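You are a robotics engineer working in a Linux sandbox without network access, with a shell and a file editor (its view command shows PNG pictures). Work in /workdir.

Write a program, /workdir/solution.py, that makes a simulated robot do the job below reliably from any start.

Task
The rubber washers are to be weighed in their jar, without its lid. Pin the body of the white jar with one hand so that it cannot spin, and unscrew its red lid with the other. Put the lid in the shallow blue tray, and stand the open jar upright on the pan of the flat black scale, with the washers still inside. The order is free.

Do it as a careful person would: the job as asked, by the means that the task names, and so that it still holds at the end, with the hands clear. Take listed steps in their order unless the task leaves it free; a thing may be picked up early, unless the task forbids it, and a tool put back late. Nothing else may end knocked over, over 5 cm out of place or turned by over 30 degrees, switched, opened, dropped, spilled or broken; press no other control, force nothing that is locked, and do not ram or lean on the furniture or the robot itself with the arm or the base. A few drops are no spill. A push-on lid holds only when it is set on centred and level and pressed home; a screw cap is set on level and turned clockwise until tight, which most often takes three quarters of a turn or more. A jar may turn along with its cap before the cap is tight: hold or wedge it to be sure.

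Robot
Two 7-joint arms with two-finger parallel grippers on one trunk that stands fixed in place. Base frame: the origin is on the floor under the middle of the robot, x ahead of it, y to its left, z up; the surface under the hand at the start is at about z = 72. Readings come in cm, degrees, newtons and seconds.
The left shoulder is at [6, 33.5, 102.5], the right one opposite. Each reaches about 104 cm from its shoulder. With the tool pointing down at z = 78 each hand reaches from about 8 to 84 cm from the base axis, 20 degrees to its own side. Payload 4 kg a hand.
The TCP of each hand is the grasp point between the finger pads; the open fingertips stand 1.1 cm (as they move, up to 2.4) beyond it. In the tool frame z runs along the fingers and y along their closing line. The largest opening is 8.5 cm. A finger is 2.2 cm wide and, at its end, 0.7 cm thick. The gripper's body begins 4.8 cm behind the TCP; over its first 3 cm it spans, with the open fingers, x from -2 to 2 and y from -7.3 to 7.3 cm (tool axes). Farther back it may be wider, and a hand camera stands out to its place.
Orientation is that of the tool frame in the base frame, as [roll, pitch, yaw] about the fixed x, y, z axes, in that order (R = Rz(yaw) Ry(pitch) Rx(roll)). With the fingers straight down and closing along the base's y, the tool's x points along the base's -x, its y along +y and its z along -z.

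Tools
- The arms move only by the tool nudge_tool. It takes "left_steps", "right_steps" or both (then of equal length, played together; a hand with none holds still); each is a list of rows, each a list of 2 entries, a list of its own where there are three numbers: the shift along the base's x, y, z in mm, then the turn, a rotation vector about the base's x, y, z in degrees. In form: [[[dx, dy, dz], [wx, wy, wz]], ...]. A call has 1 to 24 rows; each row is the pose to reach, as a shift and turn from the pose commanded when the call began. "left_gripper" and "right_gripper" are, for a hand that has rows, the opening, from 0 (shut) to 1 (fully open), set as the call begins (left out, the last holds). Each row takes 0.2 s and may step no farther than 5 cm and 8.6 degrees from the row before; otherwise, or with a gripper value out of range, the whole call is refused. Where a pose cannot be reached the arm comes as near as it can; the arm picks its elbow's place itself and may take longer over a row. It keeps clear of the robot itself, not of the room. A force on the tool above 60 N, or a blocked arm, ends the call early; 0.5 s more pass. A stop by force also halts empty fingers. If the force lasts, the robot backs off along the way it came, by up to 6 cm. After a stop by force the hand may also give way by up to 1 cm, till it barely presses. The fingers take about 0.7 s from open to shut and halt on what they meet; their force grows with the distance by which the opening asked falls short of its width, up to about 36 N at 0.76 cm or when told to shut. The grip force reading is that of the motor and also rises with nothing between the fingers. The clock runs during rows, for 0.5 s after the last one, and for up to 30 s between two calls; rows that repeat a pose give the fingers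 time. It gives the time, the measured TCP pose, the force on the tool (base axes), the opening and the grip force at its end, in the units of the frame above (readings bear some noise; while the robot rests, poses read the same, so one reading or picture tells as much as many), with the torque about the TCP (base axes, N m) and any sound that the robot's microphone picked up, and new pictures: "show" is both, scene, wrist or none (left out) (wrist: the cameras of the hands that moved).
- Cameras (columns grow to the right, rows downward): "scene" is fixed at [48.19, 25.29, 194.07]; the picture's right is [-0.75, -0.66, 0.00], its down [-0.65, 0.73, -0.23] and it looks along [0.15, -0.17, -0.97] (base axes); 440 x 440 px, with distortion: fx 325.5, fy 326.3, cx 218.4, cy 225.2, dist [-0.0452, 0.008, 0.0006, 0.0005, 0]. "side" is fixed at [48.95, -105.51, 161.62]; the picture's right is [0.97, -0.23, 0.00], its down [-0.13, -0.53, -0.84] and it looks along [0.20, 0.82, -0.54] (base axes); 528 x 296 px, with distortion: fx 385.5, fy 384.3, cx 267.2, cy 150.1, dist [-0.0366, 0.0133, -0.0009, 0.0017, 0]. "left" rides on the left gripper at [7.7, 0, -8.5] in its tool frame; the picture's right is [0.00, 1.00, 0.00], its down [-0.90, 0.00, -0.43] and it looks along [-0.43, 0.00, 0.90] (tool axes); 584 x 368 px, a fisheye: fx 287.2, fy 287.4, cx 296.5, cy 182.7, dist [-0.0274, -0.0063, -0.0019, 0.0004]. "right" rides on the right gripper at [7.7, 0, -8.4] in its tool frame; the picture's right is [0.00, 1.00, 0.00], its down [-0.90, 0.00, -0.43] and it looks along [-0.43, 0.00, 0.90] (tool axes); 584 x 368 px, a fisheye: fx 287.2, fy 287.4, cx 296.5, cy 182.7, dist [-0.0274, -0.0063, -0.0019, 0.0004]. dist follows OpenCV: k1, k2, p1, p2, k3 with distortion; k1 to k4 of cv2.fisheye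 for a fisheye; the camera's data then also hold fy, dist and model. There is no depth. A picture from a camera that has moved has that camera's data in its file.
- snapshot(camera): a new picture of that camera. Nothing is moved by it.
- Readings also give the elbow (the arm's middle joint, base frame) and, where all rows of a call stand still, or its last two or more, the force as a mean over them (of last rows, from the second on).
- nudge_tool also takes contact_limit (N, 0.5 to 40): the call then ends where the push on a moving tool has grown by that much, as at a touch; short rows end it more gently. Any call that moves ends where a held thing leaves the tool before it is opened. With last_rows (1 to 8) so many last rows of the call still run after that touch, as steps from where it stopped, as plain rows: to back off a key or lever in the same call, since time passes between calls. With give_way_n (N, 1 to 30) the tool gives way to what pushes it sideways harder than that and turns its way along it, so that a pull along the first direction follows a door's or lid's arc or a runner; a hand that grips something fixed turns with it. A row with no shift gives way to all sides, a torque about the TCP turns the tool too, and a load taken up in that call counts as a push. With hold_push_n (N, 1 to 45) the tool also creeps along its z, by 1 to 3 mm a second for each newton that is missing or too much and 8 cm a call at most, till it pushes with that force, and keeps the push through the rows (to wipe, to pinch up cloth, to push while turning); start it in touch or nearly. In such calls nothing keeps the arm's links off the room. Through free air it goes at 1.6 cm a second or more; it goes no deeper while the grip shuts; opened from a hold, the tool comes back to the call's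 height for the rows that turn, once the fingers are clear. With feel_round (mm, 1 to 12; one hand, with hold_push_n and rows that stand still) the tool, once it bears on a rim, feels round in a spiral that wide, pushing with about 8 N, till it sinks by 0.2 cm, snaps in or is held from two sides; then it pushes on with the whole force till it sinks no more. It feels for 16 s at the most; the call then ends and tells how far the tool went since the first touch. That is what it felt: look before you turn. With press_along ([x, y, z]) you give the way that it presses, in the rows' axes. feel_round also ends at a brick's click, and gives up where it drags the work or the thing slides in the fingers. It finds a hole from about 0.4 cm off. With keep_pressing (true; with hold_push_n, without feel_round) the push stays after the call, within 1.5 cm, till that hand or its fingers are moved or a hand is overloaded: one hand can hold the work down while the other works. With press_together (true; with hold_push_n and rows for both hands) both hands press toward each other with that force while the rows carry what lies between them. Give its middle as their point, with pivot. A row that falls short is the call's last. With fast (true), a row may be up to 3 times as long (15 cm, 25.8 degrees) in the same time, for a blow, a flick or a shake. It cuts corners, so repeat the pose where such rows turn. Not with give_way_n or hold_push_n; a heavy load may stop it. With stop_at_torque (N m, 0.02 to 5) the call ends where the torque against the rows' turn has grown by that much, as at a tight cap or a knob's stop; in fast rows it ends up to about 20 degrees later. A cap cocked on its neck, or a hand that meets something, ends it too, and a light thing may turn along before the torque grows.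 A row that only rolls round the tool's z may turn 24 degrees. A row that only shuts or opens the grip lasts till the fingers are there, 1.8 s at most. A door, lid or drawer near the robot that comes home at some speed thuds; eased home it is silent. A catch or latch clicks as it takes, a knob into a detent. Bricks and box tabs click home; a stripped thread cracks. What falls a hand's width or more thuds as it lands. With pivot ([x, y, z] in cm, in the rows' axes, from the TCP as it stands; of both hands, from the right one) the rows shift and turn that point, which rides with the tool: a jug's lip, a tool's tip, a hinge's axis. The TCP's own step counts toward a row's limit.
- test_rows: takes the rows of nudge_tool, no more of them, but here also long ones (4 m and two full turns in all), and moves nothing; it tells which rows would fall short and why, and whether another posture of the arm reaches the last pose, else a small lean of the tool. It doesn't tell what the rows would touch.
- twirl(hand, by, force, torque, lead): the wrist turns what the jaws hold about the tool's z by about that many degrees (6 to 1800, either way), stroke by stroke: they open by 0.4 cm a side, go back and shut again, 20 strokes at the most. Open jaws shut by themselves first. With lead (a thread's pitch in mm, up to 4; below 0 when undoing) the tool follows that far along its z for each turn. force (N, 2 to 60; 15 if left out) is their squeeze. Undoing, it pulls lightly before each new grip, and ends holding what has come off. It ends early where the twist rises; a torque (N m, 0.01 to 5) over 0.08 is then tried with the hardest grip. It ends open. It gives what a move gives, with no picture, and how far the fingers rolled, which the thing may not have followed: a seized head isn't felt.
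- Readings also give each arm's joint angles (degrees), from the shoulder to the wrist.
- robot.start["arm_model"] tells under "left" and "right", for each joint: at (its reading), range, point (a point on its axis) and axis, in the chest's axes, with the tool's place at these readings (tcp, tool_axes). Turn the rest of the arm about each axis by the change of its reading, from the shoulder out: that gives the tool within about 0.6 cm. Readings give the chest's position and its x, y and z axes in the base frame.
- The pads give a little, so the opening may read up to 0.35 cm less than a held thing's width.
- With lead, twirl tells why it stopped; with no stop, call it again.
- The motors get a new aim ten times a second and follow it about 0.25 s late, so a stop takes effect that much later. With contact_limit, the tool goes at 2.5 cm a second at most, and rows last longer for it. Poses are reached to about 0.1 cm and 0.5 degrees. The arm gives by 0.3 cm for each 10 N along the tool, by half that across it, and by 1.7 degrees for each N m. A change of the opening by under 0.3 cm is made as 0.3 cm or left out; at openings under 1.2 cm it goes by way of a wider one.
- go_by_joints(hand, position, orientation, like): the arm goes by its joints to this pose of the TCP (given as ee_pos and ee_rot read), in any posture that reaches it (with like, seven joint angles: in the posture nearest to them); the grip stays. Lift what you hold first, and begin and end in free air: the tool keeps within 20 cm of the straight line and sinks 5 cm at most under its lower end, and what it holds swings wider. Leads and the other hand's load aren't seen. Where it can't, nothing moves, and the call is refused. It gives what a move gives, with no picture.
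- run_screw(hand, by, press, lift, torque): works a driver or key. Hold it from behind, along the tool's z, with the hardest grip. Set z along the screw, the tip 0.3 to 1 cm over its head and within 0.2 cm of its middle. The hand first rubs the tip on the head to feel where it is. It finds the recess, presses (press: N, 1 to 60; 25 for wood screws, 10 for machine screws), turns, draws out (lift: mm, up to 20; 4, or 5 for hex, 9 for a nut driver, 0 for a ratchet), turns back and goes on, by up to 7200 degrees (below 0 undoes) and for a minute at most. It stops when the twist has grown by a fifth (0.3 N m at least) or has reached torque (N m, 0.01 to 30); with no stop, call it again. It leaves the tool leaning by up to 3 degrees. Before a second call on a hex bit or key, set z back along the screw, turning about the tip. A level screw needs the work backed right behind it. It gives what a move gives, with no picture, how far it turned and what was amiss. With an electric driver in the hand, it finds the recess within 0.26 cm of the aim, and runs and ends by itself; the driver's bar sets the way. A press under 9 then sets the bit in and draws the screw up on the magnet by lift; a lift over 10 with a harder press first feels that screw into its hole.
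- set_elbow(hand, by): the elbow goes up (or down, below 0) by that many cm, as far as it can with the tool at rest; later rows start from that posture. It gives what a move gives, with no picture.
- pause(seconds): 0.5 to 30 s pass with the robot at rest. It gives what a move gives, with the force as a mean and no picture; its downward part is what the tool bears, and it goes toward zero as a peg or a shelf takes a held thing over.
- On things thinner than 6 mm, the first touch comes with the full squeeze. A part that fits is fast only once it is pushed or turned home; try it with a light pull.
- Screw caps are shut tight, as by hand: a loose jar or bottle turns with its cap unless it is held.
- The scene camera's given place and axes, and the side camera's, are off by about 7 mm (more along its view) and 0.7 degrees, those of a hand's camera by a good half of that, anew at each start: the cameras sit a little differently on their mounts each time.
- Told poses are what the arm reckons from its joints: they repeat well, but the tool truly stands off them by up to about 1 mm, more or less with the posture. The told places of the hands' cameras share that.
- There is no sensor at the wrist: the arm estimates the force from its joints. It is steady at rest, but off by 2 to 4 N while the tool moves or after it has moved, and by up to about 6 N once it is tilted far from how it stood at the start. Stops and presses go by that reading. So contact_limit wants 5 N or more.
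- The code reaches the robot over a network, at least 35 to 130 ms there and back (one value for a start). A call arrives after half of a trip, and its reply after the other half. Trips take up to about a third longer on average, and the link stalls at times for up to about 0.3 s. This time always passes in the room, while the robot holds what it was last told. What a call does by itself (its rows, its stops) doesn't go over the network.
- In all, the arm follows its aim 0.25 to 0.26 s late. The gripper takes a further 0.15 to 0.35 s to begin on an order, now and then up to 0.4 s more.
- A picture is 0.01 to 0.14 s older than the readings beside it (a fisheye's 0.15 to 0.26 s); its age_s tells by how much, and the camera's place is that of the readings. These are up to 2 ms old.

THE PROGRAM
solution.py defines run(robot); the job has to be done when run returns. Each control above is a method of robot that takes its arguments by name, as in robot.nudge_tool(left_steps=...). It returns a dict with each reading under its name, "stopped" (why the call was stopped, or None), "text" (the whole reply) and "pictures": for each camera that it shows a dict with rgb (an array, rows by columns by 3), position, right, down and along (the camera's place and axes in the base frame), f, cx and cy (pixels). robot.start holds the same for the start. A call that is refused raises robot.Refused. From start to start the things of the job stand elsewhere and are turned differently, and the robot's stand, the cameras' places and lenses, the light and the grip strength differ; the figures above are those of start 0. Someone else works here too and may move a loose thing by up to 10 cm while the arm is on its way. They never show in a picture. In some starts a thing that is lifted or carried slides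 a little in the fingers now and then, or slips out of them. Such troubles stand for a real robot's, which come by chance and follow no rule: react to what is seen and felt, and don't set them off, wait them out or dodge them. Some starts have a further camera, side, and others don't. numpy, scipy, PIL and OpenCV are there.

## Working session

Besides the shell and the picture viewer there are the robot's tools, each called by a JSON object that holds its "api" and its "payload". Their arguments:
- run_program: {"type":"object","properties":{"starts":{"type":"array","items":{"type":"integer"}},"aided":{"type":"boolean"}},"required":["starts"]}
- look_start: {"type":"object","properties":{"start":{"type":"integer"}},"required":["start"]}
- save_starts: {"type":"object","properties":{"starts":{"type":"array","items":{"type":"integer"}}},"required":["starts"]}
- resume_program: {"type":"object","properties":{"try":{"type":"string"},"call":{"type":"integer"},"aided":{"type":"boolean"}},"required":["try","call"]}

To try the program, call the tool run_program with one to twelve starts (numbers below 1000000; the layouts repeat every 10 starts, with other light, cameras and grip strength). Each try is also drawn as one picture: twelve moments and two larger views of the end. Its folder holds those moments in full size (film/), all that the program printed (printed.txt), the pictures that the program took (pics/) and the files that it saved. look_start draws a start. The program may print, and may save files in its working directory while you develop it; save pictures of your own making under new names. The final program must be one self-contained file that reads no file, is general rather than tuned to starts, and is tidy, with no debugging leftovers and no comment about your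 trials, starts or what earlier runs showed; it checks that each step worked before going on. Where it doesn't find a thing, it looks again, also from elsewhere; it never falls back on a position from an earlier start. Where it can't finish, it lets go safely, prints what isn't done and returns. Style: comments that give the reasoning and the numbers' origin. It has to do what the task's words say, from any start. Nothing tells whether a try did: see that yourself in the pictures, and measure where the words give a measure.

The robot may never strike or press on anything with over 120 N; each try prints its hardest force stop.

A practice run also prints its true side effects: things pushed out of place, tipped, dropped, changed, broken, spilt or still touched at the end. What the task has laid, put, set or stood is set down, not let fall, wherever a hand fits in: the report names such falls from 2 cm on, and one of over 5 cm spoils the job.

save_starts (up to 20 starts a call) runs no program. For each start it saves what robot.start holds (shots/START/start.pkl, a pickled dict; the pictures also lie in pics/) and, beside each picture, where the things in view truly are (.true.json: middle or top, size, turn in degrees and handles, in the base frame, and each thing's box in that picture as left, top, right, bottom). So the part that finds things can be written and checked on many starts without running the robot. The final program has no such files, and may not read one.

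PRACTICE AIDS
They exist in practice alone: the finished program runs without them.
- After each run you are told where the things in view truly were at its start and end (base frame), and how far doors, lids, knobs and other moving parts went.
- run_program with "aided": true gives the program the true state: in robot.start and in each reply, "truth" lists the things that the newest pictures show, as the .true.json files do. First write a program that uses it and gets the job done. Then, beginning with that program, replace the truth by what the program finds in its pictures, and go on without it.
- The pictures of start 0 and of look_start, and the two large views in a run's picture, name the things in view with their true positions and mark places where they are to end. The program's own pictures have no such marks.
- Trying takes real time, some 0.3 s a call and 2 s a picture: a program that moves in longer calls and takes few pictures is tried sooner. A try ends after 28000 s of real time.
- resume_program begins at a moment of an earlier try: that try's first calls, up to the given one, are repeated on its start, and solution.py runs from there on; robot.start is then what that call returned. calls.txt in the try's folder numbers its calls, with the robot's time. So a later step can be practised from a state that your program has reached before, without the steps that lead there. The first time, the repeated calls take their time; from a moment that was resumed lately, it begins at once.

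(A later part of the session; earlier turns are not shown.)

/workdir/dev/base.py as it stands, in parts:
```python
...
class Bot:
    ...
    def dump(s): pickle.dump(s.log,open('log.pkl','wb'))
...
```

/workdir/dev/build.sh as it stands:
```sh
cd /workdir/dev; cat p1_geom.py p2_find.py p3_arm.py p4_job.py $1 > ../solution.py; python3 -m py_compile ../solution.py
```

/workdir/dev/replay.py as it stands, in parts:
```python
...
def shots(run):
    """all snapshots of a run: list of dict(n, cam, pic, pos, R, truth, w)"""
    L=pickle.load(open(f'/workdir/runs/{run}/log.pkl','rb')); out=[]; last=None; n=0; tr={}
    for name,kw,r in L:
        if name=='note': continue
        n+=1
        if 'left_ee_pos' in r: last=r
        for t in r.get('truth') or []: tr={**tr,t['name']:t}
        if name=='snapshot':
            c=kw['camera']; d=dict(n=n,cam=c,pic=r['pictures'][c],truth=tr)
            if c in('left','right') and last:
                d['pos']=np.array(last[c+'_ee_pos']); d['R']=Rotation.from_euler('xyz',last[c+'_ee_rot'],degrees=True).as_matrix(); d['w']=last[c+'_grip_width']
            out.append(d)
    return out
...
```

View /workdir/runs/009_start3/film.png

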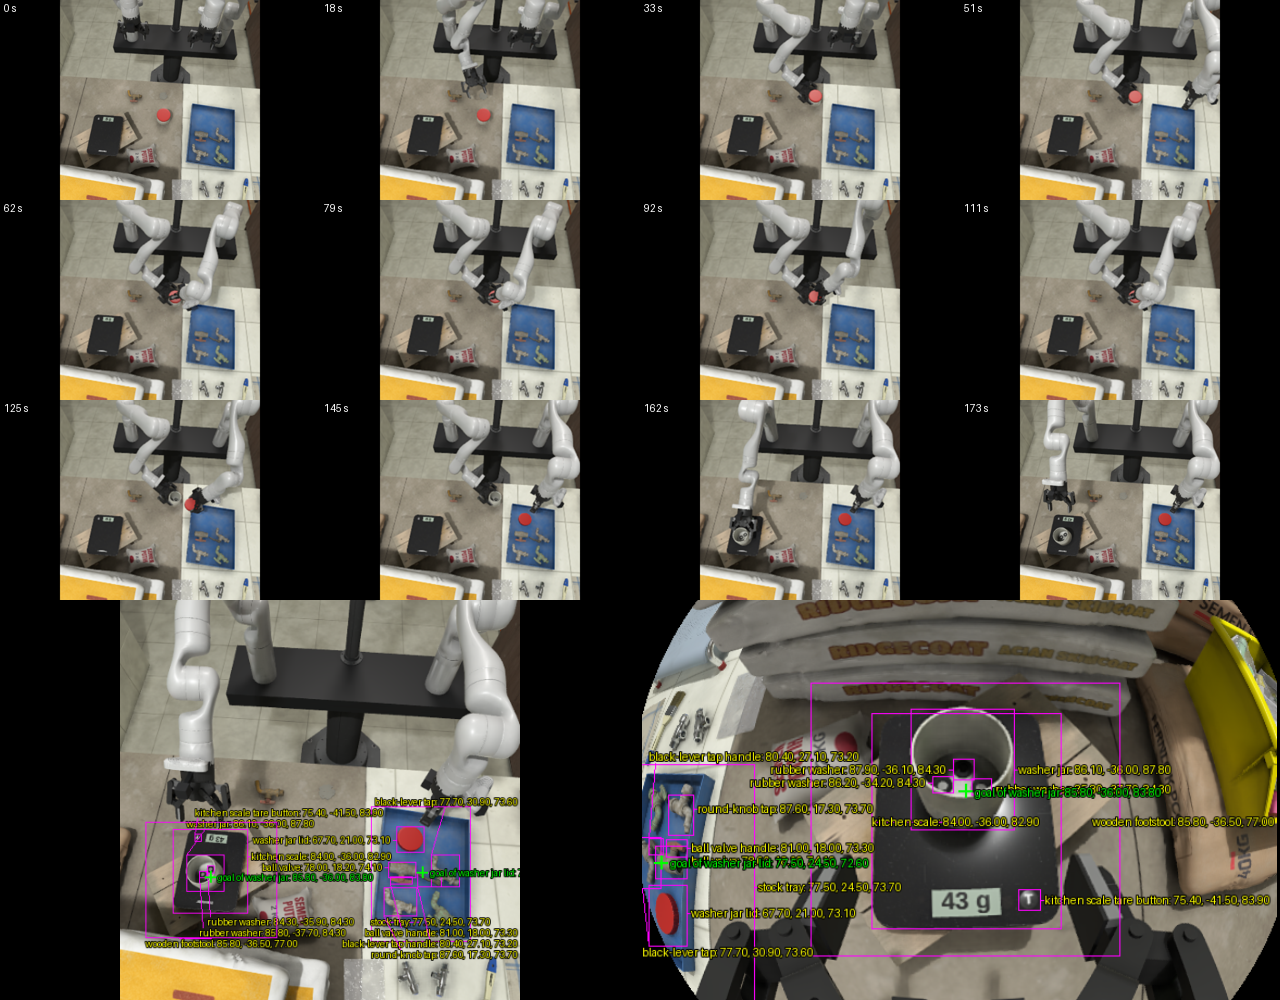

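```bash
cd /workdir/runs/009_start3; cut -c1-150 printed.txt | sed -n 28,135p; ls pics | grep png | tr '\n' ' '
```

```text
      TRUE washer jar lid [56.6, 1.4, 80.7] -36.0 0
18 36.7 r 20 [56.42, 1.24, 76.34] [179.7, -68.0, 60.2] F [-1.4, 2.0, -0.3] w 7.94 42 q [35, 70, 28, 117, 40, -88, -18] STOP stopped in row 17 (right h
      TRUE washer jar [56.7, 1.4, 76.0] -36.0 0
      TRUE washer jar lid [56.7, 1.4, 79.5] -36.0 0
19 38.2 r 9 [56.42, 1.24, 76.34] [179.7, -68.0, 60.2] F [-1.1, 1.8, -0.2] w 7.94 42 q [35, 70, 28, 117, 40, -87, -18] STOP stopped in row 5 (right han
20 39.0 r 1 [56.42, 1.24, 76.34] [179.7, -68.0, 60.2] F [-1.2, 2.0, -0.5] w 7.94 41 q [35, 70, 28, 117, 40, -87, -18] 
  # lower True
  # pinned [56.6, 1.54, 80.25] 0.85 [-0.01, -0.02, 1.0] [56.62, 1.59, 80.34]
23 45.2 l 22 [44.72, 10.92, 107.19] [-179.9, 0.1, -29.1] F [1.9, -1.6, 0.2] w 8.51 0 q [30, 19, 1, 79, 0, 82, 0] 
24 48.4 l 13 [44.72, 10.93, 103.99] [-180.0, 0.0, 60.2] F [-1.0, -0.4, 0.1] w 8.51 0 q [43, 20, 19, 84, -6, 77, -84] 
25 50.8 l 9 [66.75, 25.88, 100.83] [-179.9, 0.3, 60.1] F [-1.7, -0.1, 1.2] w 8.51 0 q [14, 46, 20, 46, -14, 90, -60] 
  # tray [77.32, 24.69, 74.95, 174.68] 0.77
28 54.8 l 8 [59.64, 6.72, 92.22] [-179.7, 24.9, 60.2] F [1.5, 0.2, 0.3] w 8.51 0 q [18, 50, 9, 58, -30, 83, -65] 
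29 56.4 l 5 [57.61, 3.3, 85.31] [180.0, 25.1, 95.1] F [0.1, -1.0, -0.1] w 8.51 0 q [25, 43, 12, 86, -43, 50, -84] 
  # left sees [56.58, 1.43, 80.21] 1.00
32 60.6 l 10 [57.61, 3.32, 85.2] [-179.8, 25.0, 25.1] F [1.7, -0.9, -0.4] w 8.51 0 q [22, 63, 4, 42, -21, 94, -43] 
  # left sees [56.63, 1.5, 80.21] 0.99
35 63.5 l 2 [56.62, 1.47, 82.4] [-179.7, 25.0, 25.2] F [1.2, 0.3, -0.5] w 8.51 0 q [24, 64, 4, 44, -21, 89, -43] 
  # stroke [56.65, 1.46, 80.22] 0.99
38 66.6 l 6 [56.59, 1.51, 80.14] [-179.7, 25.0, 25.2] F [0.0, -0.1, 0.3] w 8.51 0 q [24, 66, 4, 46, -21, 87, -42] 
39 68.3 l 1 [56.67, 1.49, 80.23] [-179.9, 25.0, 25.2] F [1.2, 0.6, 1.9] w 8.06 42 q [24, 66, 4, 46, -21, 87, -42] 
40 70.8 l 10 [56.61, 1.48, 80.3] [180.0, 25.1, 95.3] F [-1.0, -1.8, 0.5] w 8.06 42 q [26, 47, 10, 89, -47, 42, -80] 
      TRUE washer jar [56.7, 1.5, 76.0] -36.0 0
      TRUE washer jar lid [56.7, 1.5, 79.6] 35.0 0
42 72.9 l 2 [56.6, 1.47, 80.51] [180.0, 25.1, 95.2] F [2.1, -2.6, -6.2] w 8.06 41 q [26, 47, 10, 89, -47, 43, -81] 
      TRUE washer jar [56.7, 1.5, 76.2] -36.0 0
      TRUE washer jar lid [56.7, 1.5, 79.8] 34.0 0
      TRUE washer jar [56.7, 1.4, 76.3] -36.0 0
      TRUE washer jar lid [56.7, 1.4, 79.9] 34.0 0
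  # pull 7.20 0.28
44 74.7 l 1 [56.61, 1.4, 80.29] [-180.0, 25.2, 95.1] F [1.1, -1.2, -1.5] w 8.06 42 q [26, 48, 9, 89, -47, 43, -80] 
      TRUE washer jar [56.7, 1.4, 76.0] -36.0 0
      TRUE washer jar lid [56.7, 1.4, 79.6] 34.0 0
45 75.7 l 1 [56.62, 1.55, 80.17] [-179.9, 25.2, 95.2] F [1.3, 0.4, -0.3] w 8.51 0 q [26, 48, 9, 89, -47, 42, -80] 
46 76.8 l 3 [56.63, 1.46, 82.43] [180.0, 25.2, 95.1] F [2.4, -1.1, -3.1] w 8.51 0 q [27, 46, 11, 88, -45, 45, -82] 
47 79.4 l 10 [56.66, 1.51, 82.42] [179.7, 24.9, 24.8] F [0.1, 0.3, 0.4] w 8.51 0 q [23, 64, 2, 45, -20, 88, -43] 
      TRUE washer jar [56.7, 1.4, 76.0] -35.0 0
      TRUE washer jar lid [56.7, 1.4, 79.6] 35.0 0
  # stroke [56.64, 1.42, 80.3] 1.00
50 82.4 l 6 [56.6, 1.46, 80.21] [179.8, 24.9, 25.0] F [2.2, -0.8, 2.2] w 8.51 0 q [23, 66, 2, 46, -20, 86, -42] 
51 84.2 l 1 [56.65, 1.44, 80.29] [179.7, 24.8, 25.0] F [2.0, -1.8, 0.5] w 8.06 41 q [23, 66, 2, 46, -20, 86, -42] 
52 86.8 l 10 [56.59, 1.48, 80.36] [179.8, 25.0, 94.8] F [-0.5, -2.4, -1.5] w 8.06 41 q [26, 47, 10, 89, -47, 43, -80] 
      TRUE washer jar [56.7, 1.4, 76.0] -36.0 0
      TRUE washer jar lid [56.7, 1.5, 79.7] 105.0 0
54 88.8 l 2 [56.6, 1.48, 80.54] [179.7, 24.9, 94.7] F [0.7, -2.1, -7.3] w 8.06 41 q [27, 47, 10, 89, -47, 43, -80] 
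      TRUE washer jar [56.7, 1.5, 76.2] -36.0 0
      TRUE washer jar lid [56.7, 1.5, 79.9] 105.0 0
      TRUE washer jar [56.7, 1.4, 76.3] -36.0 0
      TRUE washer jar lid [56.7, 1.4, 80.0] 105.0 0
  # pull 6.90 0.23
56 90.7 l 1 [56.63, 1.35, 80.36] [179.8, 25.0, 94.7] F [-0.5, -0.8, -1.2] w 8.06 41 q [26, 47, 10, 89, -47, 43, -80] 
      TRUE washer jar [56.7, 1.3, 76.0] -36.0 0
      TRUE washer jar lid [56.7, 1.3, 79.7] 105.0 0
57 91.9 l 1 [56.64, 1.46, 80.4] [179.8, 25.0, 94.7] F [0.7, -0.2, -0.4] w 8.51 0 q [26, 47, 10, 89, -47, 43, -80] 
      TRUE washer jar [56.7, 1.4, 76.0] -36.0 0
      TRUE washer jar lid [56.7, 1.4, 79.7] 105.0 0
58 93.0 l 3 [56.61, 1.44, 82.52] [179.7, 25.0, 94.6] F [-0.5, -0.4, -1.1] w 8.51 0 q [27, 45, 11, 88, -46, 45, -82] 
59 95.6 l 10 [56.63, 1.44, 82.56] [179.8, 24.9, 24.9] F [1.4, -0.2, -0.7] w 8.51 0 q [23, 64, 3, 45, -20, 89, -43] 
      TRUE washer jar lid [56.7, 1.4, 79.7] 104.0 0
  # stroke [56.66, 1.45, 80.37] 1.00
62 98.6 l 6 [56.63, 1.45, 80.31] [179.8, 25.0, 24.8] F [0.7, -0.9, 0.2] w 8.51 0 q [23, 66, 3, 46, -21, 87, -42] 
63 100.2 l 1 [56.63, 1.46, 80.32] [179.9, 24.9, 24.8] F [0.8, -0.7, 0.4] w 7.9 41 q [23, 66, 3, 46, -20, 87, -42] 
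      TRUE washer jar lid [56.7, 1.4, 79.7] 105.0 0
64 102.8 l 10 [56.64, 1.45, 80.4] [179.9, 24.9, 94.7] F [-1.3, -2.8, -0.4] w 7.9 41 q [26, 47, 9, 89, -46, 43, -81] 
      TRUE washer jar [56.7, 1.5, 76.0] -36.0 0
      TRUE washer jar lid [56.7, 1.5, 79.8] 174.0 0
66 104.8 l 2 [56.61, 1.45, 80.65] [179.8, 24.9, 94.7] F [1.1, -2.0, -6.1] w 7.9 42 q [26, 47, 9, 89, -46, 43, -81] 
      TRUE washer jar [56.7, 1.5, 76.2] -36.0 0
      TRUE washer jar lid [56.7, 1.5, 80.0] 174.0 0
      TRUE washer jar [56.7, 1.5, 76.3] -36.0 0
      TRUE washer jar lid [56.7, 1.5, 80.1] 174.0 0
  # pull 6.50 0.30
68 106.7 l 1 [56.62, 1.38, 80.4] [179.9, 25.0, 94.6] F [0.6, -1.5, -1.4] w 7.9 42 q [26, 47, 9, 89, -46, 43, -81] 
      TRUE washer jar [56.7, 1.4, 76.0] -36.0 0
      TRUE washer jar lid [56.7, 1.4, 79.8] 174.0 0
69 107.6 l 1 [56.62, 1.4, 80.41] [179.9, 25.0, 95.1] F [1.1, -1.9, -1.5] w 8.51 0 q [26, 47, 9, 89, -46, 42, -81] 
      TRUE washer jar lid [56.7, 1.4, 79.8] 175.0 0
70 108.8 l 3 [56.64, 1.45, 82.57] [179.9, 25.0, 95.1] F [0.5, -0.5, -2.1] w 8.51 0 q [26, 45, 10, 88, -45, 45, -83] 
71 111.4 l 10 [56.61, 1.46, 82.55] [-180.0, 25.3, 25.1] F [1.9, 0.9, -2.2] w 8.51 0 q [23, 64, 2, 44, -20, 89, -44] 
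  # stroke [56.66, 1.45, 80.47] 0.99
74 114.3 l 6 [56.65, 1.43, 80.43] [179.9, 25.3, 25.2] F [0.7, 0.7, -0.7] w 8.51 0 q [23, 66, 2, 45, -20, 87, -43] 
75 116.2 l 1 [56.64, 1.44, 80.44] [-180.0, 25.1, 24.9] F [0.9, 0.5, -0.8] w 7.94 42 q [23, 66, 2, 45, -20, 87, -43] 
76 118.8 l 10 [56.61, 1.49, 80.5] [179.9, 25.1, 95.0] F [0.7, -1.5, -1.6] w 7.94 41 q [26, 47, 9, 89, -46, 42, -81] 
      TRUE washer jar [56.7, 1.5, 76.0] -36.0 0
      TRUE washer jar lid [56.7, 1.5, 79.8] -115.0 0
      TRUE washer jar [56.7, 1.4, 76.0] -36.0 0
78 120.8 l 2 [56.64, 1.46, 80.99] [179.8, 25.1, 94.8] F [1.0, -0.6, -1.8] w 7.94 41 q [26, 47, 9, 89, -46, 43, -81] 
      TRUE washer jar lid [56.7, 1.5, 80.3] -115.0 0
  # pull 0.40 0.47
80 123.2 l 4 [56.63, 1.44, 82.81] [179.9, 25.1, 94.9] F [0.6, -1.0, -2.6] w 7.94 42 q [26, 45, 10, 88, -45, 45, -83] 
      TRUE washer jar lid [56.7, 1.5, 82.2] -115.0 0
  # lid place [67.57, 20.94, 72.05] 8.50 60.00
81 125.4 l 8 [62.13, 10.99, 82.77] [180.0, 25.2, 94.9] F [1.1, 0.0, -0.5] w 7.94 41 q [15, 48, 11, 81, -43, 53, -76] 
      TRUE washer jar lid [62.2, 11.0, 82.1] -115.0 0
82 127.0 l 5 [62.14, 10.99, 79.31] [179.9, 24.9, 60.1] F [2.0, 0.2, -1.3] w 7.94 42 q [12, 60, 7, 61, -31, 72, -56] 
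      TRUE washer jar lid [62.2, 11.0, 78.7] -150.0 0
83 128.9 l 6 [67.55, 20.98, 79.28] [179.9, 25.0, 60.3] F [0.2, -1.5, -0.9] w 7.94 41 q [3, 67, 8, 45, -29, 83, -52] 
      TRUE washer jar lid [67.6, 21.0, 78.6] -150.0 0
88 132.8 l 10 [67.53, 21.0, 74.58] [179.9, 25.0, 60.3] F [1.0, -0.4, -1.8] w 7.94 41 q [3, 71, 7, 45, -29, 79, -50] 
      TRUE washer jar lid [67.6, 21.0, 73.9] -150.0 0
89 135.8 l 18 [67.56, 21.02, 73.89] [180.0, 25.0, 60.3] F [1.5, -0.6, -1.0] w 7.94 41 q [3, 71, 7, 45, -29, 79, -50] STOP stopped in row 12 (left hand
      TRUE washer jar lid [67.6, 21.0, 73.2] -150.0 0
90 137.3 l 11 [67.56, 21.02, 73.89] [180.0, 25.0, 60.3] F [1.3, -0.7, -1.0] w 7.94 42 q [3, 71, 7, 45, -29, 79, -50] STOP stopped in row 5 (left hand)
91 138.1 l 1 [67.56, 21.02, 73.89] [180.0, 25.0, 60.3] F [1.4, -0.9, -1.3] w 7.94 42 q [3, 71, 7, 45, -29, 79, -50] 
  # lower True
92 139.3 l 1 [67.56, 20.97, 73.86] [180.0, 24.9, 60.0] F [1.5, 0.1, -2.6] w 8.51 0 q [3, 71, 7, 45, -29, 79, -50] 
      TRUE washer jar lid [67.7, 21.0, 73.1] -150.0 0
93 141.2 l 7 [67.57, 20.97, 80.87] [180.0, 24.9, 60.0] F [2.1, 1.2, -3.3] w 8.51 0 q [3, 66, 7, 44, -28, 85, -53] 
000_left.png 000_right.png 000_scene.png 000_side.png 007_right.png 011_right.png 014_right.png 018_right.png 028_right.png 035_left.png 040_left.png 044_left.png 047_left.png 062_left.png 076_left.png 091_left.png 105_left.png 106_scene.png 107_side.png 116_left.png 120_right.png 124_right.png 125_scene.png 126_side.png 129_right.png 138_right.png 142_right.png 143_scene.png 144_side.png 
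```

```bash
cd /workdir/dev; cat > p9_debug.py <<'E'


import pickle, sys, traceback
_run = run
LOG = []
TRACE = open('trace.txt', 'w')
def say(*a): print(*a, file=TRACE, flush=True)
def fmt(x):
    if isinstance(x, (np.ndarray, list, tuple)): return str(np.round(np.array(x, float), 2).tolist())
    if isinstance(x, (float, np.floating)): return f'{x:.2f}'
    return str(x)
def note(*a):
    say('  #', *map(fmt, a)); LOG.append(('note', a, None))
class Spy:
    def __init__(s, r): s._r = r; s.start = r.start; s.Refused = r.Refused; s.seen = {}; s.n = 0; LOG.append(('start', {}, r.start)); s.tr(r.start)
    def tr(s, r):
        for t in r.get('truth') or []:
            if t['name'] in ('washer jar', 'washer jar lid', 'stock tray', 'kitchen scale pan', 'brass tap', 'wooden footstool', 'white cement pack'):
                v = (t.get('centre', t.get('top')), t.get('yaw'), t.get('tilt'))
                o = s.seen.get(t['name'])
                if o is None or np.abs(np.subtract(o[0], v[0])).max() > 0.15 or abs(o[1] or 0) - abs(v[1] or 0) > 1.5 or abs((o[1] or 0) - (v[1] or 0)) > 1.5 or o[2] != v[2]:
                    say('      TRUE', t['name'], *v); s.seen[t['name']] = v
    def __getattr__(s, name):
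        def call(**kw):
            if s.n > 900: raise SystemError('too many calls')
            r = getattr(s._r, name)(**kw); s.n += 1; LOG.append((name, kw, r))
            if name in ('nudge_tool', 'go_by_joints', 'set_elbow'):
                for h in ('left', 'right'):
                    if h + '_steps' in kw or kw.get('hand') == h:
                        say(s.n, r['time_s'], h[0], len(kw.get(h + '_steps', [])), r[h + '_ee_pos'], r[h + '_ee_rot'], 'F', r[h + '_wrist_force'], 'w', r[h + '_grip_width'], round(r[h + '_grip_force']), 'q', [round(q) for q in r[h + '_joint angles']], ('STOP ' + ('touch' if 'as much as was asked' in r['stopped'] else r['stopped'][:250])) if r['stopped'] else '')
            if name != 'snapshot':
                extra = [k + ': ' + str(r[k])[:250] for k in r if not k.startswith(('left_', 'right_', 'chest', 'stopped', 'text', 'time_s', 'truth', 'pictures')) and 'joints allow' not in k]
                if extra: say('    EXTRA', extra)
            s.tr(r); return r
        return call
def run(robot):
    try: _run(Spy(robot))
    except Exception:
        say('CRASH', traceback.format_exc()); print('CRASH', traceback.format_exc()[-300:])
    finally:
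        pickle.dump(LOG, open('log.pkl', 'wb'))
E
sed -i "s/if name=='note': continue/if name in('note','start'): continue/" replay.py
sh build.sh p9_debug.py
```

```text
(no output)
```

{"api": "run_program", "payload": {"starts": [0,1,2,4,5,6,7,8,9], "aided": true}}

```text
start 0: the program ran to its end; ended at 12 s after 5 calls; force stops 0; side effects: none; picture: runs/010_start0/film.png
truly, at the start (base frame, cm): washer jar middle [69.0, 0.0, 76.0], turned -70.0 degrees; washer jar lid middle [69.0, 0.0, 79.5], turned -70.0 degrees; stock tray middle [68.4, 41.7, 73.7], turned 50.0 degrees; kitchen scale pan top [85.8, -31.0, 83.8], turned -90.0 degrees; brass tap middle [54.3, -20.2, 73.4], turned -91.0 degrees; brass tap handle middle [58.4, -20.1, 73.0], turned to 0.0 degrees (shut 0.0, open 90.0); round-knob tap handle middle [53.5, 34.6, 73.7], turned to 0.0 degrees (shut 0.0, open 90.0); tee-handled tap handle middle [62.5, 28.0, 73.5], turned to 0.0 degrees (shut 0.0, open 90.0); round-knob tap middle [56.7, 37.5, 73.7], turned 132.0 degrees; tee-handled tap middle [66.4, 29.2, 73.8], turned 105.0 degrees
truly, at the end (base frame, cm): washer jar middle [69.0, 0.0, 76.0], turned -70.0 degrees; washer jar lid middle [69.0, 0.0, 79.5], turned -70.0 degrees; stock tray middle [68.4, 41.7, 73.7], turned 50.0 degrees; kitchen scale pan top [85.8, -31.0, 83.8], turned -90.0 degrees; kitchen scale tare button middle [75.4, -36.5, 83.9], slid to -0.0 (shut 0.0, open 0.2); kitchen scale middle [84.0, -31.0, 82.9], turned -90.0 degrees; brass tap handle middle [58.4, -20.1, 73.0], turned to 0.0 degrees (shut 0.0, open 90.0); brass tap middle [54.3, -20.2, 73.4], turned -91.0 degrees; wooden footstool middle [85.8, -31.5, 77.0], turned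 -55.0 degrees; round-knob tap handle middle [53.5, 34.6, 73.7], turned to 0.0 degrees (shut 0.0, open 90.0); white cement pack middle [93.8, -10.5, 75.0]; tee-handled tap handle middle [62.5, 28.0, 73.5], turned to 0.0 degrees (shut 0.0, open 90.0); round-knob tap middle [56.7, 37.5, 73.7], turned 132.0 degrees; tee-handled tap middle [66.4, 29.2, 73.8], turned 105.0 degrees
truly, parts that move: brass tap handle turns from 0 (shut) to 90 (open) degrees: 0 at the start, 0 to 0 on the way, 0 at the end; round-knob tap handle turns from 0 (shut) to 90 (open) degrees: 0 at the start, 0 to 0 on the way, 0 at the end; tee-handled tap handle turns from 0 (shut) to 90 (open) degrees: 0 at the start, 0 to 0 on the way, 0 at the end; kitchen scale tare button slides from 0 (shut) to 2 (open) mm: -0 at the start, -0 to -0 on the way, -0 at the end
CRASH     yaw = self.pin_yaw(top)
  File "solution.py", line 571, in pin_yaw
    return min(np.arange(-20.0, 91, 5), key=cost)
  File "solution.py", line 567, in cost
    to_scale = np.r_[(self.scale[:3] - top)[:2], 0]
                      ~~~~~~~~~~^^^^
TypeError: 'NoneType' object is not subscriptable

start 1: the program ran to its end; ended at 181 s after 121 calls; force stops 0; side effects: none; picture: runs/010_start1/film.png
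truly, at the start (base frame, cm): washer jar middle [59.0, 5.0, 76.0], turned -70.0 degrees; washer jar lid middle [59.0, 5.0, 79.5], turned -70.0 degrees; stock tray middle [57.5, 50.0, 73.7], turned 89.0 degrees; kitchen scale pan top [75.8, -26.0, 83.8], turned -90.0 degrees; kitchen scale tare button middle [65.4, -31.5, 83.9], slid to -0.0 (shut 0.0, open 0.2); brass tap handle middle [48.4, -15.1, 73.0], turned to 0.0 degrees (shut 0.0, open 90.0); brass tap middle [44.3, -15.2, 73.4], turned -91.0 degrees; kitchen scale middle [74.0, -26.0, 82.9], turned -90.0 degrees; round-knob tap handle middle [50.6, 35.0, 73.7], turned to 0.0 degrees (shut 0.0, open 90.0); round-knob tap middle [51.1, 39.4, 73.7], turned 171.0 degrees; wooden footstool middle [75.8, -26.5, 77.0], turned -55.0 degrees; tee-handled tap handle middle [61.6, 35.6, 73.5], turned to 0.0 degrees (shut 0.0, open 90.0); tee-handled tap middle [63.9, 39.0, 73.8], turned 144.0 degrees; ball valve handle middle [51.3, 46.0, 73.3], turned to 0.0 degrees (shut 0.0, open 90.0); ball valve middle [51.3, 49.0, 74.1], turned -180.0 degrees; black-lever tap handle middle [60.3, 47.3, 73.2], turned to 0.0 degrees (shut 0.0, open 90.0)
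truly, at the end (base frame, cm): washer jar middle [76.0, -25.9, 87.8], turned -98.0 degrees; washer jar lid middle [53.3, 59.6, 73.1], turned 169.0 degrees; stock tray middle [57.5, 50.0, 73.7], turned 89.0 degrees; kitchen scale pan top [75.8, -26.0, 83.8], turned -90.0 degrees; kitchen scale tare button middle [65.4, -31.5, 83.9], slid to -0.0 (shut 0.0, open 0.2); rubber washer middle [74.2, -25.8, 84.3], turned -98.0 degrees; rubber washer middle [75.8, -27.7, 84.3], turned -98.0 degrees; kitchen scale middle [74.0, -26.0, 82.9], turned -90.0 degrees; rubber washer middle [76.2, -24.1, 84.3], turned -98.0 degrees; rubber washer middle [77.8, -26.0, 84.3], turned -98.0 degrees; wooden footstool middle [75.8, -26.5, 77.0], turned -55.0 degrees; paper bag middle [46.0, 75.0, 79.6]; ball valve middle [51.3, 49.0, 74.1], turned -180.0 degrees; ball valve handle middle [51.3, 46.0, 73.3], turned to -0.0 degrees (shut 0.0, open 90.0); black-lever tap middle [63.9, 50.3, 73.6], turned 153.0 degrees; black-lever tap handle middle [60.3, 47.3, 73.2], turned to 0.0 degrees (shut 0.0, open 90.0)
truly, parts that move: kitchen scale tare button slides from 0 (shut) to 2 (open) mm: -0 at the start, -0 to -0 on the way, -0 at the end; brass tap handle turns from 0 (shut) to 90 (open) degrees: 0 at the start, 0 to 0 on the way, 0 at the end; round-knob tap handle turns from 0 (shut) to 90 (open) degrees: 0 at the start, 0 to 0 on the way, 0 at the end; tee-handled tap handle turns from 0 (shut) to 90 (open) degrees: 0 at the start, 0 to 0 on the way, 0 at the end; ball valve handle turns from 0 (shut) to 90 (open) degrees: 0 at the start, 0 to 0 on the way, -0 at the end; black-lever tap handle turns from 0 (shut) to 90 (open) degrees: 0 at the start, 0 to 0 on the way, 0 at the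 end

start 2: the program ran to its end; ended at 180 s after 120 calls; force stops 0; side effects: none; picture: runs/010_start2/film.png
truly, at the start (base frame, cm): washer jar middle [64.0, -5.0, 76.0], turned -70.0 degrees; washer jar lid middle [64.0, -5.0, 79.5], turned -70.0 degrees; stock tray middle [55.5, 22.8, 73.7], turned 170.0 degrees; kitchen scale pan top [80.8, -36.0, 83.8], turned -90.0 degrees; brass tap middle [49.3, -25.2, 73.4], turned -91.0 degrees; brass tap handle middle [53.4, -25.1, 73.0], turned to 0.0 degrees (shut 0.0, open 90.0); ball valve middle [55.4, 16.5, 74.1], turned -99.0 degrees; ball valve handle middle [58.4, 16.0, 73.3], turned to 0.0 degrees (shut 0.0, open 90.0); kitchen scale tare button middle [70.4, -41.5, 83.9], slid to -0.0 (shut 0.0, open 0.2); black-lever tap handle middle [58.6, 25.1, 73.2], turned to 0.0 degrees (shut 0.0, open 90.0); black-lever tap middle [56.2, 29.1, 73.6], turned -127.0 degrees; round-knob tap middle [64.9, 14.7, 73.7], turned -108.0 degrees; kitchen scale middle [79.0, -36.0, 82.9], turned -90.0 degrees; round-knob tap handle middle [69.1, 13.5, 73.7], turned to 0.0 degrees (shut 0.0, open 90.0); tee-handled tap middle [67.3, 27.3, 73.8], turned -135.0 degrees; tee-handled tap handle middle [70.3, 24.5, 73.5], turned to 0.0 degrees (shut 0.0, open 90.0)
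truly, at the end (base frame, cm): washer jar middle [81.0, -36.0, 87.8], turned -107.0 degrees; washer jar lid middle [45.4, 20.7, 73.1], turned -168.0 degrees; stock tray middle [55.5, 22.8, 73.7], turned 170.0 degrees; kitchen scale pan top [80.8, -36.0, 83.8], turned -90.0 degrees; kitchen scale tare button middle [70.4, -41.5, 83.9], slid to -0.0 (shut 0.0, open 0.2); rubber washer middle [80.5, -37.7, 84.3], turned -106.0 degrees; kitchen scale middle [79.0, -36.0, 82.9], turned -90.0 degrees; rubber washer middle [81.4, -34.1, 84.3], turned -106.0 degrees; rubber washer middle [82.7, -36.3, 84.3], turned -106.0 degrees; wooden footstool middle [80.8, -36.5, 77.0], turned -55.0 degrees; ball valve middle [55.4, 16.5, 74.1], turned -99.0 degrees; ball valve handle middle [58.4, 16.0, 73.3], turned to -0.0 degrees (shut 0.0, open 90.0); black-lever tap middle [56.2, 29.1, 73.6], turned -127.0 degrees; black-lever tap handle middle [58.6, 25.1, 73.2], turned to 0.0 degrees (shut 0.0, open 90.0); round-knob tap middle [64.9, 14.7, 73.7], turned -108.0 degrees; tee-handled tap middle [67.3, 27.3, 73.8], turned -135.0 degrees
truly, parts that move: brass tap handle turns from 0 (shut) to 90 (open) degrees: 0 at the start, 0 to 0 on the way, 0 at the end; ball valve handle turns from 0 (shut) to 90 (open) degrees: 0 at the start, 0 to 0 on the way, -0 at the end; kitchen scale tare button slides from 0 (shut) to 2 (open) mm: -0 at the start, -0 to -0 on the way, -0 at the end; black-lever tap handle turns from 0 (shut) to 90 (open) degrees: 0 at the start, 0 to 0 on the way, 0 at the end; round-knob tap handle turns from 0 (shut) to 90 (open) degrees: 0 at the start, 0 to 0 on the way, 0 at the end; tee-handled tap handle turns from 0 (shut) to 90 (open) degrees: 0 at the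 start, 0 to 0 on the way, 0 at the end

start 4: the program ran to its end; ended at 170 s after 120 calls; force stops 0; side effects: none; picture: runs/010_start4/film.png
truly, at the start (base frame, cm): washer jar middle [64.0, 0.0, 76.0], turned -70.0 degrees; washer jar lid middle [64.0, 0.0, 79.5], turned -70.0 degrees; stock tray middle [69.7, 30.4, 73.7], turned -92.0 degrees; kitchen scale pan top [80.8, -31.0, 83.8], turned -90.0 degrees; brass tap middle [49.3, -20.2, 73.4], turned -91.0 degrees; brass tap handle middle [53.4, -20.1, 73.0], turned to 0.0 degrees (shut 0.0, open 90.0); kitchen scale tare button middle [70.4, -36.5, 83.9], slid to -0.0 (shut 0.0, open 0.2); black-lever tap middle [63.3, 30.1, 73.6], turned -28.0 degrees; kitchen scale middle [79.0, -31.0, 82.9], turned -90.0 degrees; black-lever tap handle middle [66.9, 33.1, 73.2], turned to 0.0 degrees (shut 0.0, open 90.0); tee-handled tap middle [63.5, 41.4, 73.8], turned -37.0 degrees; wooden footstool middle [80.8, -31.5, 77.0], turned -55.0 degrees; ball valve middle [76.0, 31.3, 74.1], turned -1.0 degrees; tee-handled tap handle middle [65.8, 44.8, 73.5], turned to 0.0 degrees (shut 0.0, open 90.0); ball valve handle middle [76.0, 34.3, 73.3], turned to 0.0 degrees (shut 0.0, open 90.0)
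truly, at the end (base frame, cm): washer jar middle [80.9, -31.0, 87.8], turned -100.0 degrees; washer jar lid middle [73.7, 20.9, 73.1], turned -121.0 degrees; stock tray middle [69.7, 30.4, 73.7], turned -92.0 degrees; kitchen scale pan top [80.8, -31.0, 83.8], turned -90.0 degrees; kitchen scale tare button middle [70.4, -36.5, 83.9], slid to -0.0 (shut 0.0, open 0.2); rubber washer middle [79.1, -30.8, 84.3], turned -100.0 degrees; rubber washer middle [80.6, -32.7, 84.3], turned -100.0 degrees; kitchen scale middle [79.0, -31.0, 82.9], turned -90.0 degrees; rubber washer middle [81.1, -29.2, 84.3], turned -100.0 degrees; rubber washer middle [82.7, -31.1, 84.3], turned -99.0 degrees; wooden footstool middle [80.8, -31.5, 77.0], turned -55.0 degrees; ball valve middle [76.0, 31.3, 74.1], turned -1.0 degrees; ball valve handle middle [76.0, 34.3, 73.3], turned to 0.0 degrees (shut 0.0, open 90.0); black-lever tap middle [63.3, 30.1, 73.6], turned -28.0 degrees; black-lever tap handle middle [66.9, 33.1, 73.2], turned to 0.0 degrees (shut 0.0, open 90.0); round-knob tap middle [76.3, 40.9, 73.7], turned -10.0 degrees
truly, parts that move: brass tap handle turns from 0 (shut) to 90 (open) degrees: 0 at the start, 0 to 0 on the way, 0 at the end; kitchen scale tare button slides from 0 (shut) to 2 (open) mm: -0 at the start, -0 to -0 on the way, -0 at the end; black-lever tap handle turns from 0 (shut) to 90 (open) degrees: 0 at the start, 0 to 0 on the way, 0 at the end; tee-handled tap handle turns from 0 (shut) to 90 (open) degrees: 0 at the start, 0 to 0 on the way, 0 at the end; ball valve handle turns from 0 (shut) to 90 (open) degrees: 0 at the start, 0 to 0 on the way, 0 at the end; round-knob tap handle turns from 0 (shut) to 90 (open) degrees: 0 at the start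, 0 to 0 on the way, 0 at the end

start 5: the program ran to its end; ended at 169 s after 120 calls; force stops 0; side effects: none; picture: runs/010_start5/film.png
truly, at the start (base frame, cm): washer jar middle [64.0, 0.0, 76.0], turned -70.0 degrees; washer jar lid middle [64.0, 0.0, 79.5], turned -70.0 degrees; stock tray middle [63.2, 40.2, 73.7], turned -113.0 degrees; kitchen scale pan top [80.8, -31.0, 83.8], turned -90.0 degrees; black-lever tap middle [57.2, 42.3, 73.6], turned -49.0 degrees; black-lever tap handle middle [61.6, 43.7, 73.2], turned to 0.0 degrees (shut 0.0, open 90.0); brass tap middle [49.3, -20.2, 73.4], turned -91.0 degrees; ball valve middle [69.4, 38.7, 74.1], turned -22.0 degrees; brass tap handle middle [53.4, -20.1, 73.0], turned to 0.0 degrees (shut 0.0, open 90.0); ball valve handle middle [70.5, 41.5, 73.3], turned to 0.0 degrees (shut 0.0, open 90.0); kitchen scale tare button middle [70.4, -36.5, 83.9], slid to -0.0 (shut 0.0, open 0.2); tee-handled tap middle [61.4, 52.7, 73.8], turned -58.0 degrees
truly, at the end (base frame, cm): washer jar middle [81.0, -30.8, 87.8], turned -98.0 degrees; washer jar lid middle [63.2, 29.9, 73.1], turned -156.0 degrees; stock tray middle [63.2, 40.2, 73.7], turned -113.0 degrees; kitchen scale pan top [80.8, -31.0, 83.8], turned -90.0 degrees; kitchen scale tare button middle [70.4, -36.5, 83.9], slid to -0.0 (shut 0.0, open 0.2); rubber washer middle [79.2, -30.7, 84.3], turned -98.0 degrees; rubber washer middle [80.7, -32.6, 84.3], turned -98.0 degrees; kitchen scale middle [79.0, -31.0, 82.9], turned -90.0 degrees; rubber washer middle [81.1, -28.9, 84.3], turned -98.0 degrees; rubber washer middle [82.8, -30.9, 84.3], turned -98.0 degrees; wooden footstool middle [80.8, -31.5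, 77.0], turned -55.0 degrees; ball valve middle [69.4, 38.7, 74.1], turned -22.0 degrees; ball valve handle middle [70.5, 41.5, 73.3], turned to -0.0 degrees (shut 0.0, open 90.0); black-lever tap middle [57.2, 42.3, 73.6], turned -49.0 degrees; black-lever tap handle middle [61.6, 43.7, 73.2], turned to 0.0 degrees (shut 0.0, open 90.0); round-knob tap middle [73.2, 47.6, 73.7], turned -31.0 degrees
truly, parts that move: black-lever tap handle turns from 0 (shut) to 90 (open) degrees: 0 at the start, 0 to 0 on the way, 0 at the end; brass tap handle turns from 0 (shut) to 90 (open) degrees: 0 at the start, 0 to 0 on the way, 0 at the end; ball valve handle turns from 0 (shut) to 90 (open) degrees: 0 at the start, 0 to 0 on the way, -0 at the end; kitchen scale tare button slides from 0 (shut) to 2 (open) mm: -0 at the start, -0 to -0 on the way, -0 at the end; tee-handled tap handle turns from 0 (shut) to 90 (open) degrees: 0 at the start, 0 to 0 on the way, 0 at the end; round-knob tap handle turns from 0 (shut) to 90 (open) degrees: 0 at the start, 0 to 0 on the way, 0 at the end

start 6: the program ran to its end; ended at 175 s after 120 calls; force stops 0; side effects: none; picture: runs/010_start6/film.png
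truly, at the start (base frame, cm): washer jar middle [64.0, 0.0, 76.0], turned -70.0 degrees; washer jar lid middle [64.0, 0.0, 79.5], turned -70.0 degrees; stock tray middle [70.4, 36.8, 73.7], turned 175.0 degrees; kitchen scale pan top [80.8, -31.0, 83.8], turned -90.0 degrees; brass tap middle [49.3, -20.2, 73.4], turned -91.0 degrees; brass tap handle middle [53.4, -20.1, 73.0], turned to 0.0 degrees (shut 0.0, open 90.0); ball valve middle [71.0, 30.5, 74.1], turned -94.0 degrees; ball valve handle middle [74.0, 30.3, 73.3], turned to 0.0 degrees (shut 0.0, open 90.0); kitchen scale tare button middle [70.4, -36.5, 83.9], slid to -0.0 (shut 0.0, open 0.2); black-lever tap handle middle [73.3, 39.4, 73.2], turned to 0.0 degrees (shut 0.0, open 90.0); black-lever tap middle [70.5, 43.2, 73.6], turned -121.0 degrees
truly, at the end (base frame, cm): washer jar middle [81.0, -31.0, 87.8], turned -98.0 degrees; washer jar lid middle [60.8, 33.1, 73.1], turned -155.0 degrees; stock tray middle [70.4, 36.8, 73.7], turned 175.0 degrees; kitchen scale pan top [80.8, -31.0, 83.8], turned -90.0 degrees; kitchen scale tare button middle [70.4, -36.5, 83.9], slid to -0.0 (shut 0.0, open 0.2); rubber washer middle [79.2, -30.9, 84.3], turned -98.0 degrees; rubber washer middle [80.7, -32.7, 84.3], turned -98.0 degrees; kitchen scale middle [79.0, -31.0, 82.9], turned -90.0 degrees; rubber washer middle [81.1, -29.1, 84.3], turned -98.0 degrees; rubber washer middle [82.8, -31.1, 84.3], turned -98.0 degrees; wooden footstool middle [80.8, -31.5, 77.0], turned -55.0 degrees; ball valve middle [70.9, 30.5, 74.1], turned -94.0 degrees; ball valve handle middle [74.0, 30.3, 73.3], turned to -0.0 degrees (shut 0.0, open 90.0); black-lever tap middle [70.5, 43.2, 73.6], turned -121.0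 degrees; black-lever tap handle middle [73.3, 39.4, 73.2], turned to 0.0 degrees (shut 0.0, open 90.0); round-knob tap middle [80.6, 29.7, 73.7], turned -103.0 degrees
truly, parts that move: brass tap handle turns from 0 (shut) to 90 (open) degrees: 0 at the start, 0 to 0 on the way, 0 at the end; ball valve handle turns from 0 (shut) to 90 (open) degrees: 0 at the start, 0 to 0 on the way, -0 at the end; kitchen scale tare button slides from 0 (shut) to 2 (open) mm: -0 at the start, -0 to -0 on the way, -0 at the end; black-lever tap handle turns from 0 (shut) to 90 (open) degrees: 0 at the start, 0 to 0 on the way, 0 at the end; round-knob tap handle turns from 0 (shut) to 90 (open) degrees: 0 at the start, 0 to 0 on the way, 0 at the end; tee-handled tap handle turns from 0 (shut) to 90 (open) degrees: 0 at the start, 0 to 0 on the way, 0 at the end

start 7: the program ran to its end; ended at 12 s after 5 calls; force stops 0; side effects: none; picture: runs/010_start7/film.png
truly, at the start (base frame, cm): washer jar middle [64.0, 5.0, 76.0], turned -70.0 degrees; washer jar lid middle [64.0, 5.0, 79.5], turned -70.0 degrees; stock tray middle [58.0, 36.3, 73.7], turned -5.0 degrees; kitchen scale pan top [80.8, -26.0, 83.8], turned -90.0 degrees; brass tap middle [49.3, -15.2, 73.4], turned -91.0 degrees; brass tap handle middle [53.4, -15.1, 73.0], turned to 0.0 degrees (shut 0.0, open 90.0); tee-handled tap middle [46.6, 30.7, 73.8], turned 50.0 degrees; tee-handled tap handle middle [43.4, 33.3, 73.5], turned to 0.0 degrees (shut 0.0, open 90.0); kitchen scale tare button middle [70.4, -31.5, 83.9], slid to -0.0 (shut 0.0, open 0.2); black-lever tap middle [57.9, 29.9, 73.6], turned 59.0 degrees; black-lever tap handle middle [55.1, 33.7, 73.2], turned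 to 0.0 degrees (shut 0.0, open 90.0); round-knob tap middle [47.9, 43.5, 73.7], turned 77.0 degrees; round-knob tap handle middle [43.6, 44.3, 73.7], turned to 0.0 degrees (shut 0.0, open 90.0)
truly, at the end (base frame, cm): washer jar middle [64.0, 5.0, 76.0], turned -70.0 degrees; washer jar lid middle [64.0, 5.0, 79.5], turned -70.0 degrees; stock tray middle [58.0, 36.3, 73.7], turned -5.0 degrees; kitchen scale pan top [80.8, -26.0, 83.8], turned -90.0 degrees; kitchen scale tare button middle [70.4, -31.5, 83.9], slid to -0.0 (shut 0.0, open 0.2); kitchen scale middle [79.0, -26.0, 82.9], turned -90.0 degrees; wooden footstool middle [80.8, -26.5, 77.0], turned -55.0 degrees; brass tap handle middle [53.4, -15.1, 73.0], turned to 0.0 degrees (shut 0.0, open 90.0); brass tap middle [49.3, -15.2, 73.4], turned -91.0 degrees; tee-handled tap middle [46.6, 30.7, 73.8], turned 50.0 degrees; tee-handled tap handle middle [43.4, 33.3, 73.5], turned to 0.0 degrees (shut 0.0, open 90.0); white cement pack middle [88.8, -5.5, 75.0]; black-lever tap middle [57.9, 29.9, 73.6], turned 59.0 degrees; sleeved round-knob tap middle [83.2, -66.4, 93.5], turned -19.0 degrees; black-lever tap handle middle [55.1, 33.7, 73.2], turned to 0.0 degrees (shut 0.0, open 90.0); soap dish middle [77.4, -68.1, 86.3], turned -88.0 degrees
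truly, parts that move: brass tap handle turns from 0 (shut) to 90 (open) degrees: 0 at the start, 0 to 0 on the way, 0 at the end; tee-handled tap handle turns from 0 (shut) to 90 (open) degrees: 0 at the start, 0 to 0 on the way, 0 at the end; kitchen scale tare button slides from 0 (shut) to 2 (open) mm: -0 at the start, -0 to -0 on the way, -0 at the end; black-lever tap handle turns from 0 (shut) to 90 (open) degrees: 0 at the start, 0 to 0 on the way, 0 at the end; round-knob tap handle turns from 0 (shut) to 90 (open) degrees: 0 at the start, 0 to 0 on the way, 0 at the end
CRASH     yaw = self.pin_yaw(top)
  File "solution.py", line 571, in pin_yaw
    return min(np.arange(-20.0, 91, 5), key=cost)
  File "solution.py", line 567, in cost
    to_scale = np.r_[(self.scale[:3] - top)[:2], 0]
                      ~~~~~~~~~~^^^^
TypeError: 'NoneType' object is not subscriptable

start 8: the program ran to its end; ended at 182 s after 120 calls; force stops 0; side effects: none; picture: runs/010_start8/film.png
truly, at the start (base frame, cm): washer jar middle [64.0, 0.0, 76.0], turned -70.0 degrees; washer jar lid middle [64.0, 0.0, 79.5], turned -70.0 degrees; stock tray middle [67.3, 42.1, 73.7], turned -108.0 degrees; kitchen scale pan top [80.8, -31.0, 83.8], turned -90.0 degrees; brass tap middle [49.3, -20.2, 73.4], turned -91.0 degrees; brass tap handle middle [53.4, -20.1, 73.0], turned to 0.0 degrees (shut 0.0, open 90.0); kitchen scale tare button middle [70.4, -36.5, 83.9], slid to -0.0 (shut 0.0, open 0.2); black-lever tap middle [61.1, 43.6, 73.6], turned -44.0 degrees; kitchen scale middle [79.0, -31.0, 82.9], turned -90.0 degrees; black-lever tap handle middle [65.4, 45.5, 73.2], turned to 0.0 degrees (shut 0.0, open 90.0); ball valve middle [73.6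, 41.1, 74.1], turned -17.0 degrees; wooden footstool middle [80.8, -31.5, 77.0], turned -55.0 degrees; ball valve handle middle [74.4, 44.0, 73.3], turned to 0.0 degrees (shut 0.0, open 90.0); tee-handled tap middle [64.5, 54.4, 73.8], turned -53.0 degrees
truly, at the end (base frame, cm): washer jar middle [80.9, -30.8, 87.8], turned -99.0 degrees; washer jar lid middle [68.2, 31.6, 73.1], turned -145.0 degrees; stock tray middle [67.3, 42.1, 73.7], turned -108.0 degrees; kitchen scale pan top [80.8, -31.0, 83.8], turned -90.0 degrees; kitchen scale tare button middle [70.4, -36.5, 83.9], slid to -0.0 (shut 0.0, open 0.2); rubber washer middle [80.6, -32.5, 84.3], turned -99.0 degrees; kitchen scale middle [79.0, -31.0, 82.9], turned -90.0 degrees; rubber washer middle [81.0, -28.9, 84.3], turned -99.0 degrees; rubber washer middle [82.6, -30.9, 84.3], turned -99.0 degrees; wooden footstool middle [80.8, -31.5, 77.0], turned -55.0 degrees; ball valve middle [73.6, 41.1, 74.1], turned -17.0 degrees; ball valve handle middle [74.4, 44.0, 73.3], turned to -0.0 degrees (shut 0.0, open 90.0); black-lever tap middle [61.1, 43.6, 73.6], turned -44.0 degrees; black-lever tap handle middle [65.4, 45.5, 73.2], turned to 0.0 degrees (shut 0.0, open 90.0); round-knob tap middle [76.6, 50.3, 73.7], turned -26.0 degrees; tee-handled tap middle [64.5, 54.4, 73.8], turned -53.0 degrees
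truly, parts that move: brass tap handle turns from 0 (shut) to 90 (open) degrees: 0 at the start, 0 to 0 on the way, 0 at the end; kitchen scale tare button slides from 0 (shut) to 2 (open) mm: -0 at the start, -0 to -0 on the way, -0 at the end; black-lever tap handle turns from 0 (shut) to 90 (open) degrees: 0 at the start, 0 to 0 on the way, 0 at the end; ball valve handle turns from 0 (shut) to 90 (open) degrees: 0 at the start, 0 to 0 on the way, -0 at the end; tee-handled tap handle turns from 0 (shut) to 90 (open) degrees: 0 at the start, 0 to 0 on the way, 0 at the end; round-knob tap handle turns from 0 (shut) to 90 (open) degrees: 0 at the start, 0 to 0 on the way, 0 at the end

start 9: the program ran to its end; ended at 261 s after 178 calls; force stops 0; side effects: washer jar is still touched; washer jar/cap is still touched; picture: runs/010_start9/film.png
truly, at the start (base frame, cm): washer jar middle [64.0, 0.0, 76.0], turned -70.0 degrees; washer jar lid middle [64.0, 0.0, 79.5], turned -70.0 degrees; stock tray middle [70.9, 28.6, 73.7], turned 85.0 degrees; kitchen scale pan top [80.8, -31.0, 83.8], turned -90.0 degrees; kitchen scale tare button middle [70.4, -36.5, 83.9], slid to -0.0 (shut 0.0, open 0.2); brass tap middle [49.3, -20.2, 73.4], turned -91.0 degrees; brass tap handle middle [53.4, -20.1, 73.0], turned to 0.0 degrees (shut 0.0, open 90.0); kitchen scale middle [79.0, -31.0, 82.9], turned -90.0 degrees; round-knob tap handle middle [62.9, 14.2, 73.7], turned to 0.0 degrees (shut 0.0, open 90.0); round-knob tap middle [63.7, 18.4, 73.7], turned 167.0 degrees; ball valve handle middle [64.4, 25.1, 73.3], turned to 0.0 degrees (shut 0.0, open 90.0); ball valve middle [64.6, 28.1, 74.1], turned 176.0 degrees; wooden footstool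 middle [80.8, -31.5, 77.0], turned -55.0 degrees
truly, at the end (base frame, cm): washer jar middle [55.8, 0.2, 76.1], turned -43.0 degrees; washer jar lid middle [55.8, 0.3, 79.9], turned 39.0 degrees; stock tray middle [70.9, 28.6, 73.7], turned 85.0 degrees; kitchen scale pan top [80.8, -31.0, 83.8], turned -90.0 degrees; round-knob tap handle middle [62.9, 14.2, 73.7], turned to 0.0 degrees (shut 0.0, open 90.0); round-knob tap middle [63.7, 18.4, 73.7], turned 167.0 degrees; brass tap handle middle [53.4, -20.1, 73.0], turned to 0.0 degrees (shut 0.0, open 90.0); brass tap middle [49.3, -20.2, 73.4], turned -91.0 degrees; tee-handled tap handle middle [74.0, 14.0, 73.5], turned to 0.0 degrees (shut 0.0, open 90.0); tee-handled tap middle [76.5, 17.2, 73.8], turned 140.0 degrees; ball valve handle middle [64.4, 25.1, 73.3], turned to 0.0 degrees (shut 0.0, open 90.0); ball valve middle [64.6, 28.1, 74.1], turned 176.0 degrees; black-lever tap handle middle [73.5, 25.7, 73.2], turned to 0.0 degrees (shut 0.0, open 90.0); white cement pack middle [88.8, -10.5, 75.0]; black-lever tap middle [77.3, 28.5, 73.6], turned 149.0 degrees; kitchen scale middle [79.0, -31.0, 82.9], turned -90.0 degrees
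truly, parts that move: kitchen scale tare button slides from 0 (shut) to 2 (open) mm: -0 at the start, -0 to -0 on the way, -0 at the end; brass tap handle turns from 0 (shut) to 90 (open) degrees: 0 at the start, 0 to 0 on the way, 0 at the end; round-knob tap handle turns from 0 (shut) to 90 (open) degrees: 0 at the start, 0 to 0 on the way, 0 at the end; ball valve handle turns from 0 (shut) to 90 (open) degrees: 0 at the start, 0 to 0 on the way, 0 at the end; tee-handled tap handle turns from 0 (shut) to 90 (open) degrees: 0 at the start, 0 to 0 on the way, 0 at the end; black-lever tap handle turns from 0 (shut) to 90 (open) degrees: 0 at the start, 0 to 0 on the way, 0 at the end
CRASH ~~~~^^^^^^^^^^^^
  File "solution.py", line 728, in run
    Job(robot).do()
    ~~~~~~~~~~~~~^^
  File "solution.py", line 722, in do
    self.unscrew()
    ~~~~~~~~~~~~^^
  File "solution.py", line 664, in unscrew
    raise Unfinished('the lid is not off')
<run_path>.Unfinished: the lid is not off
```

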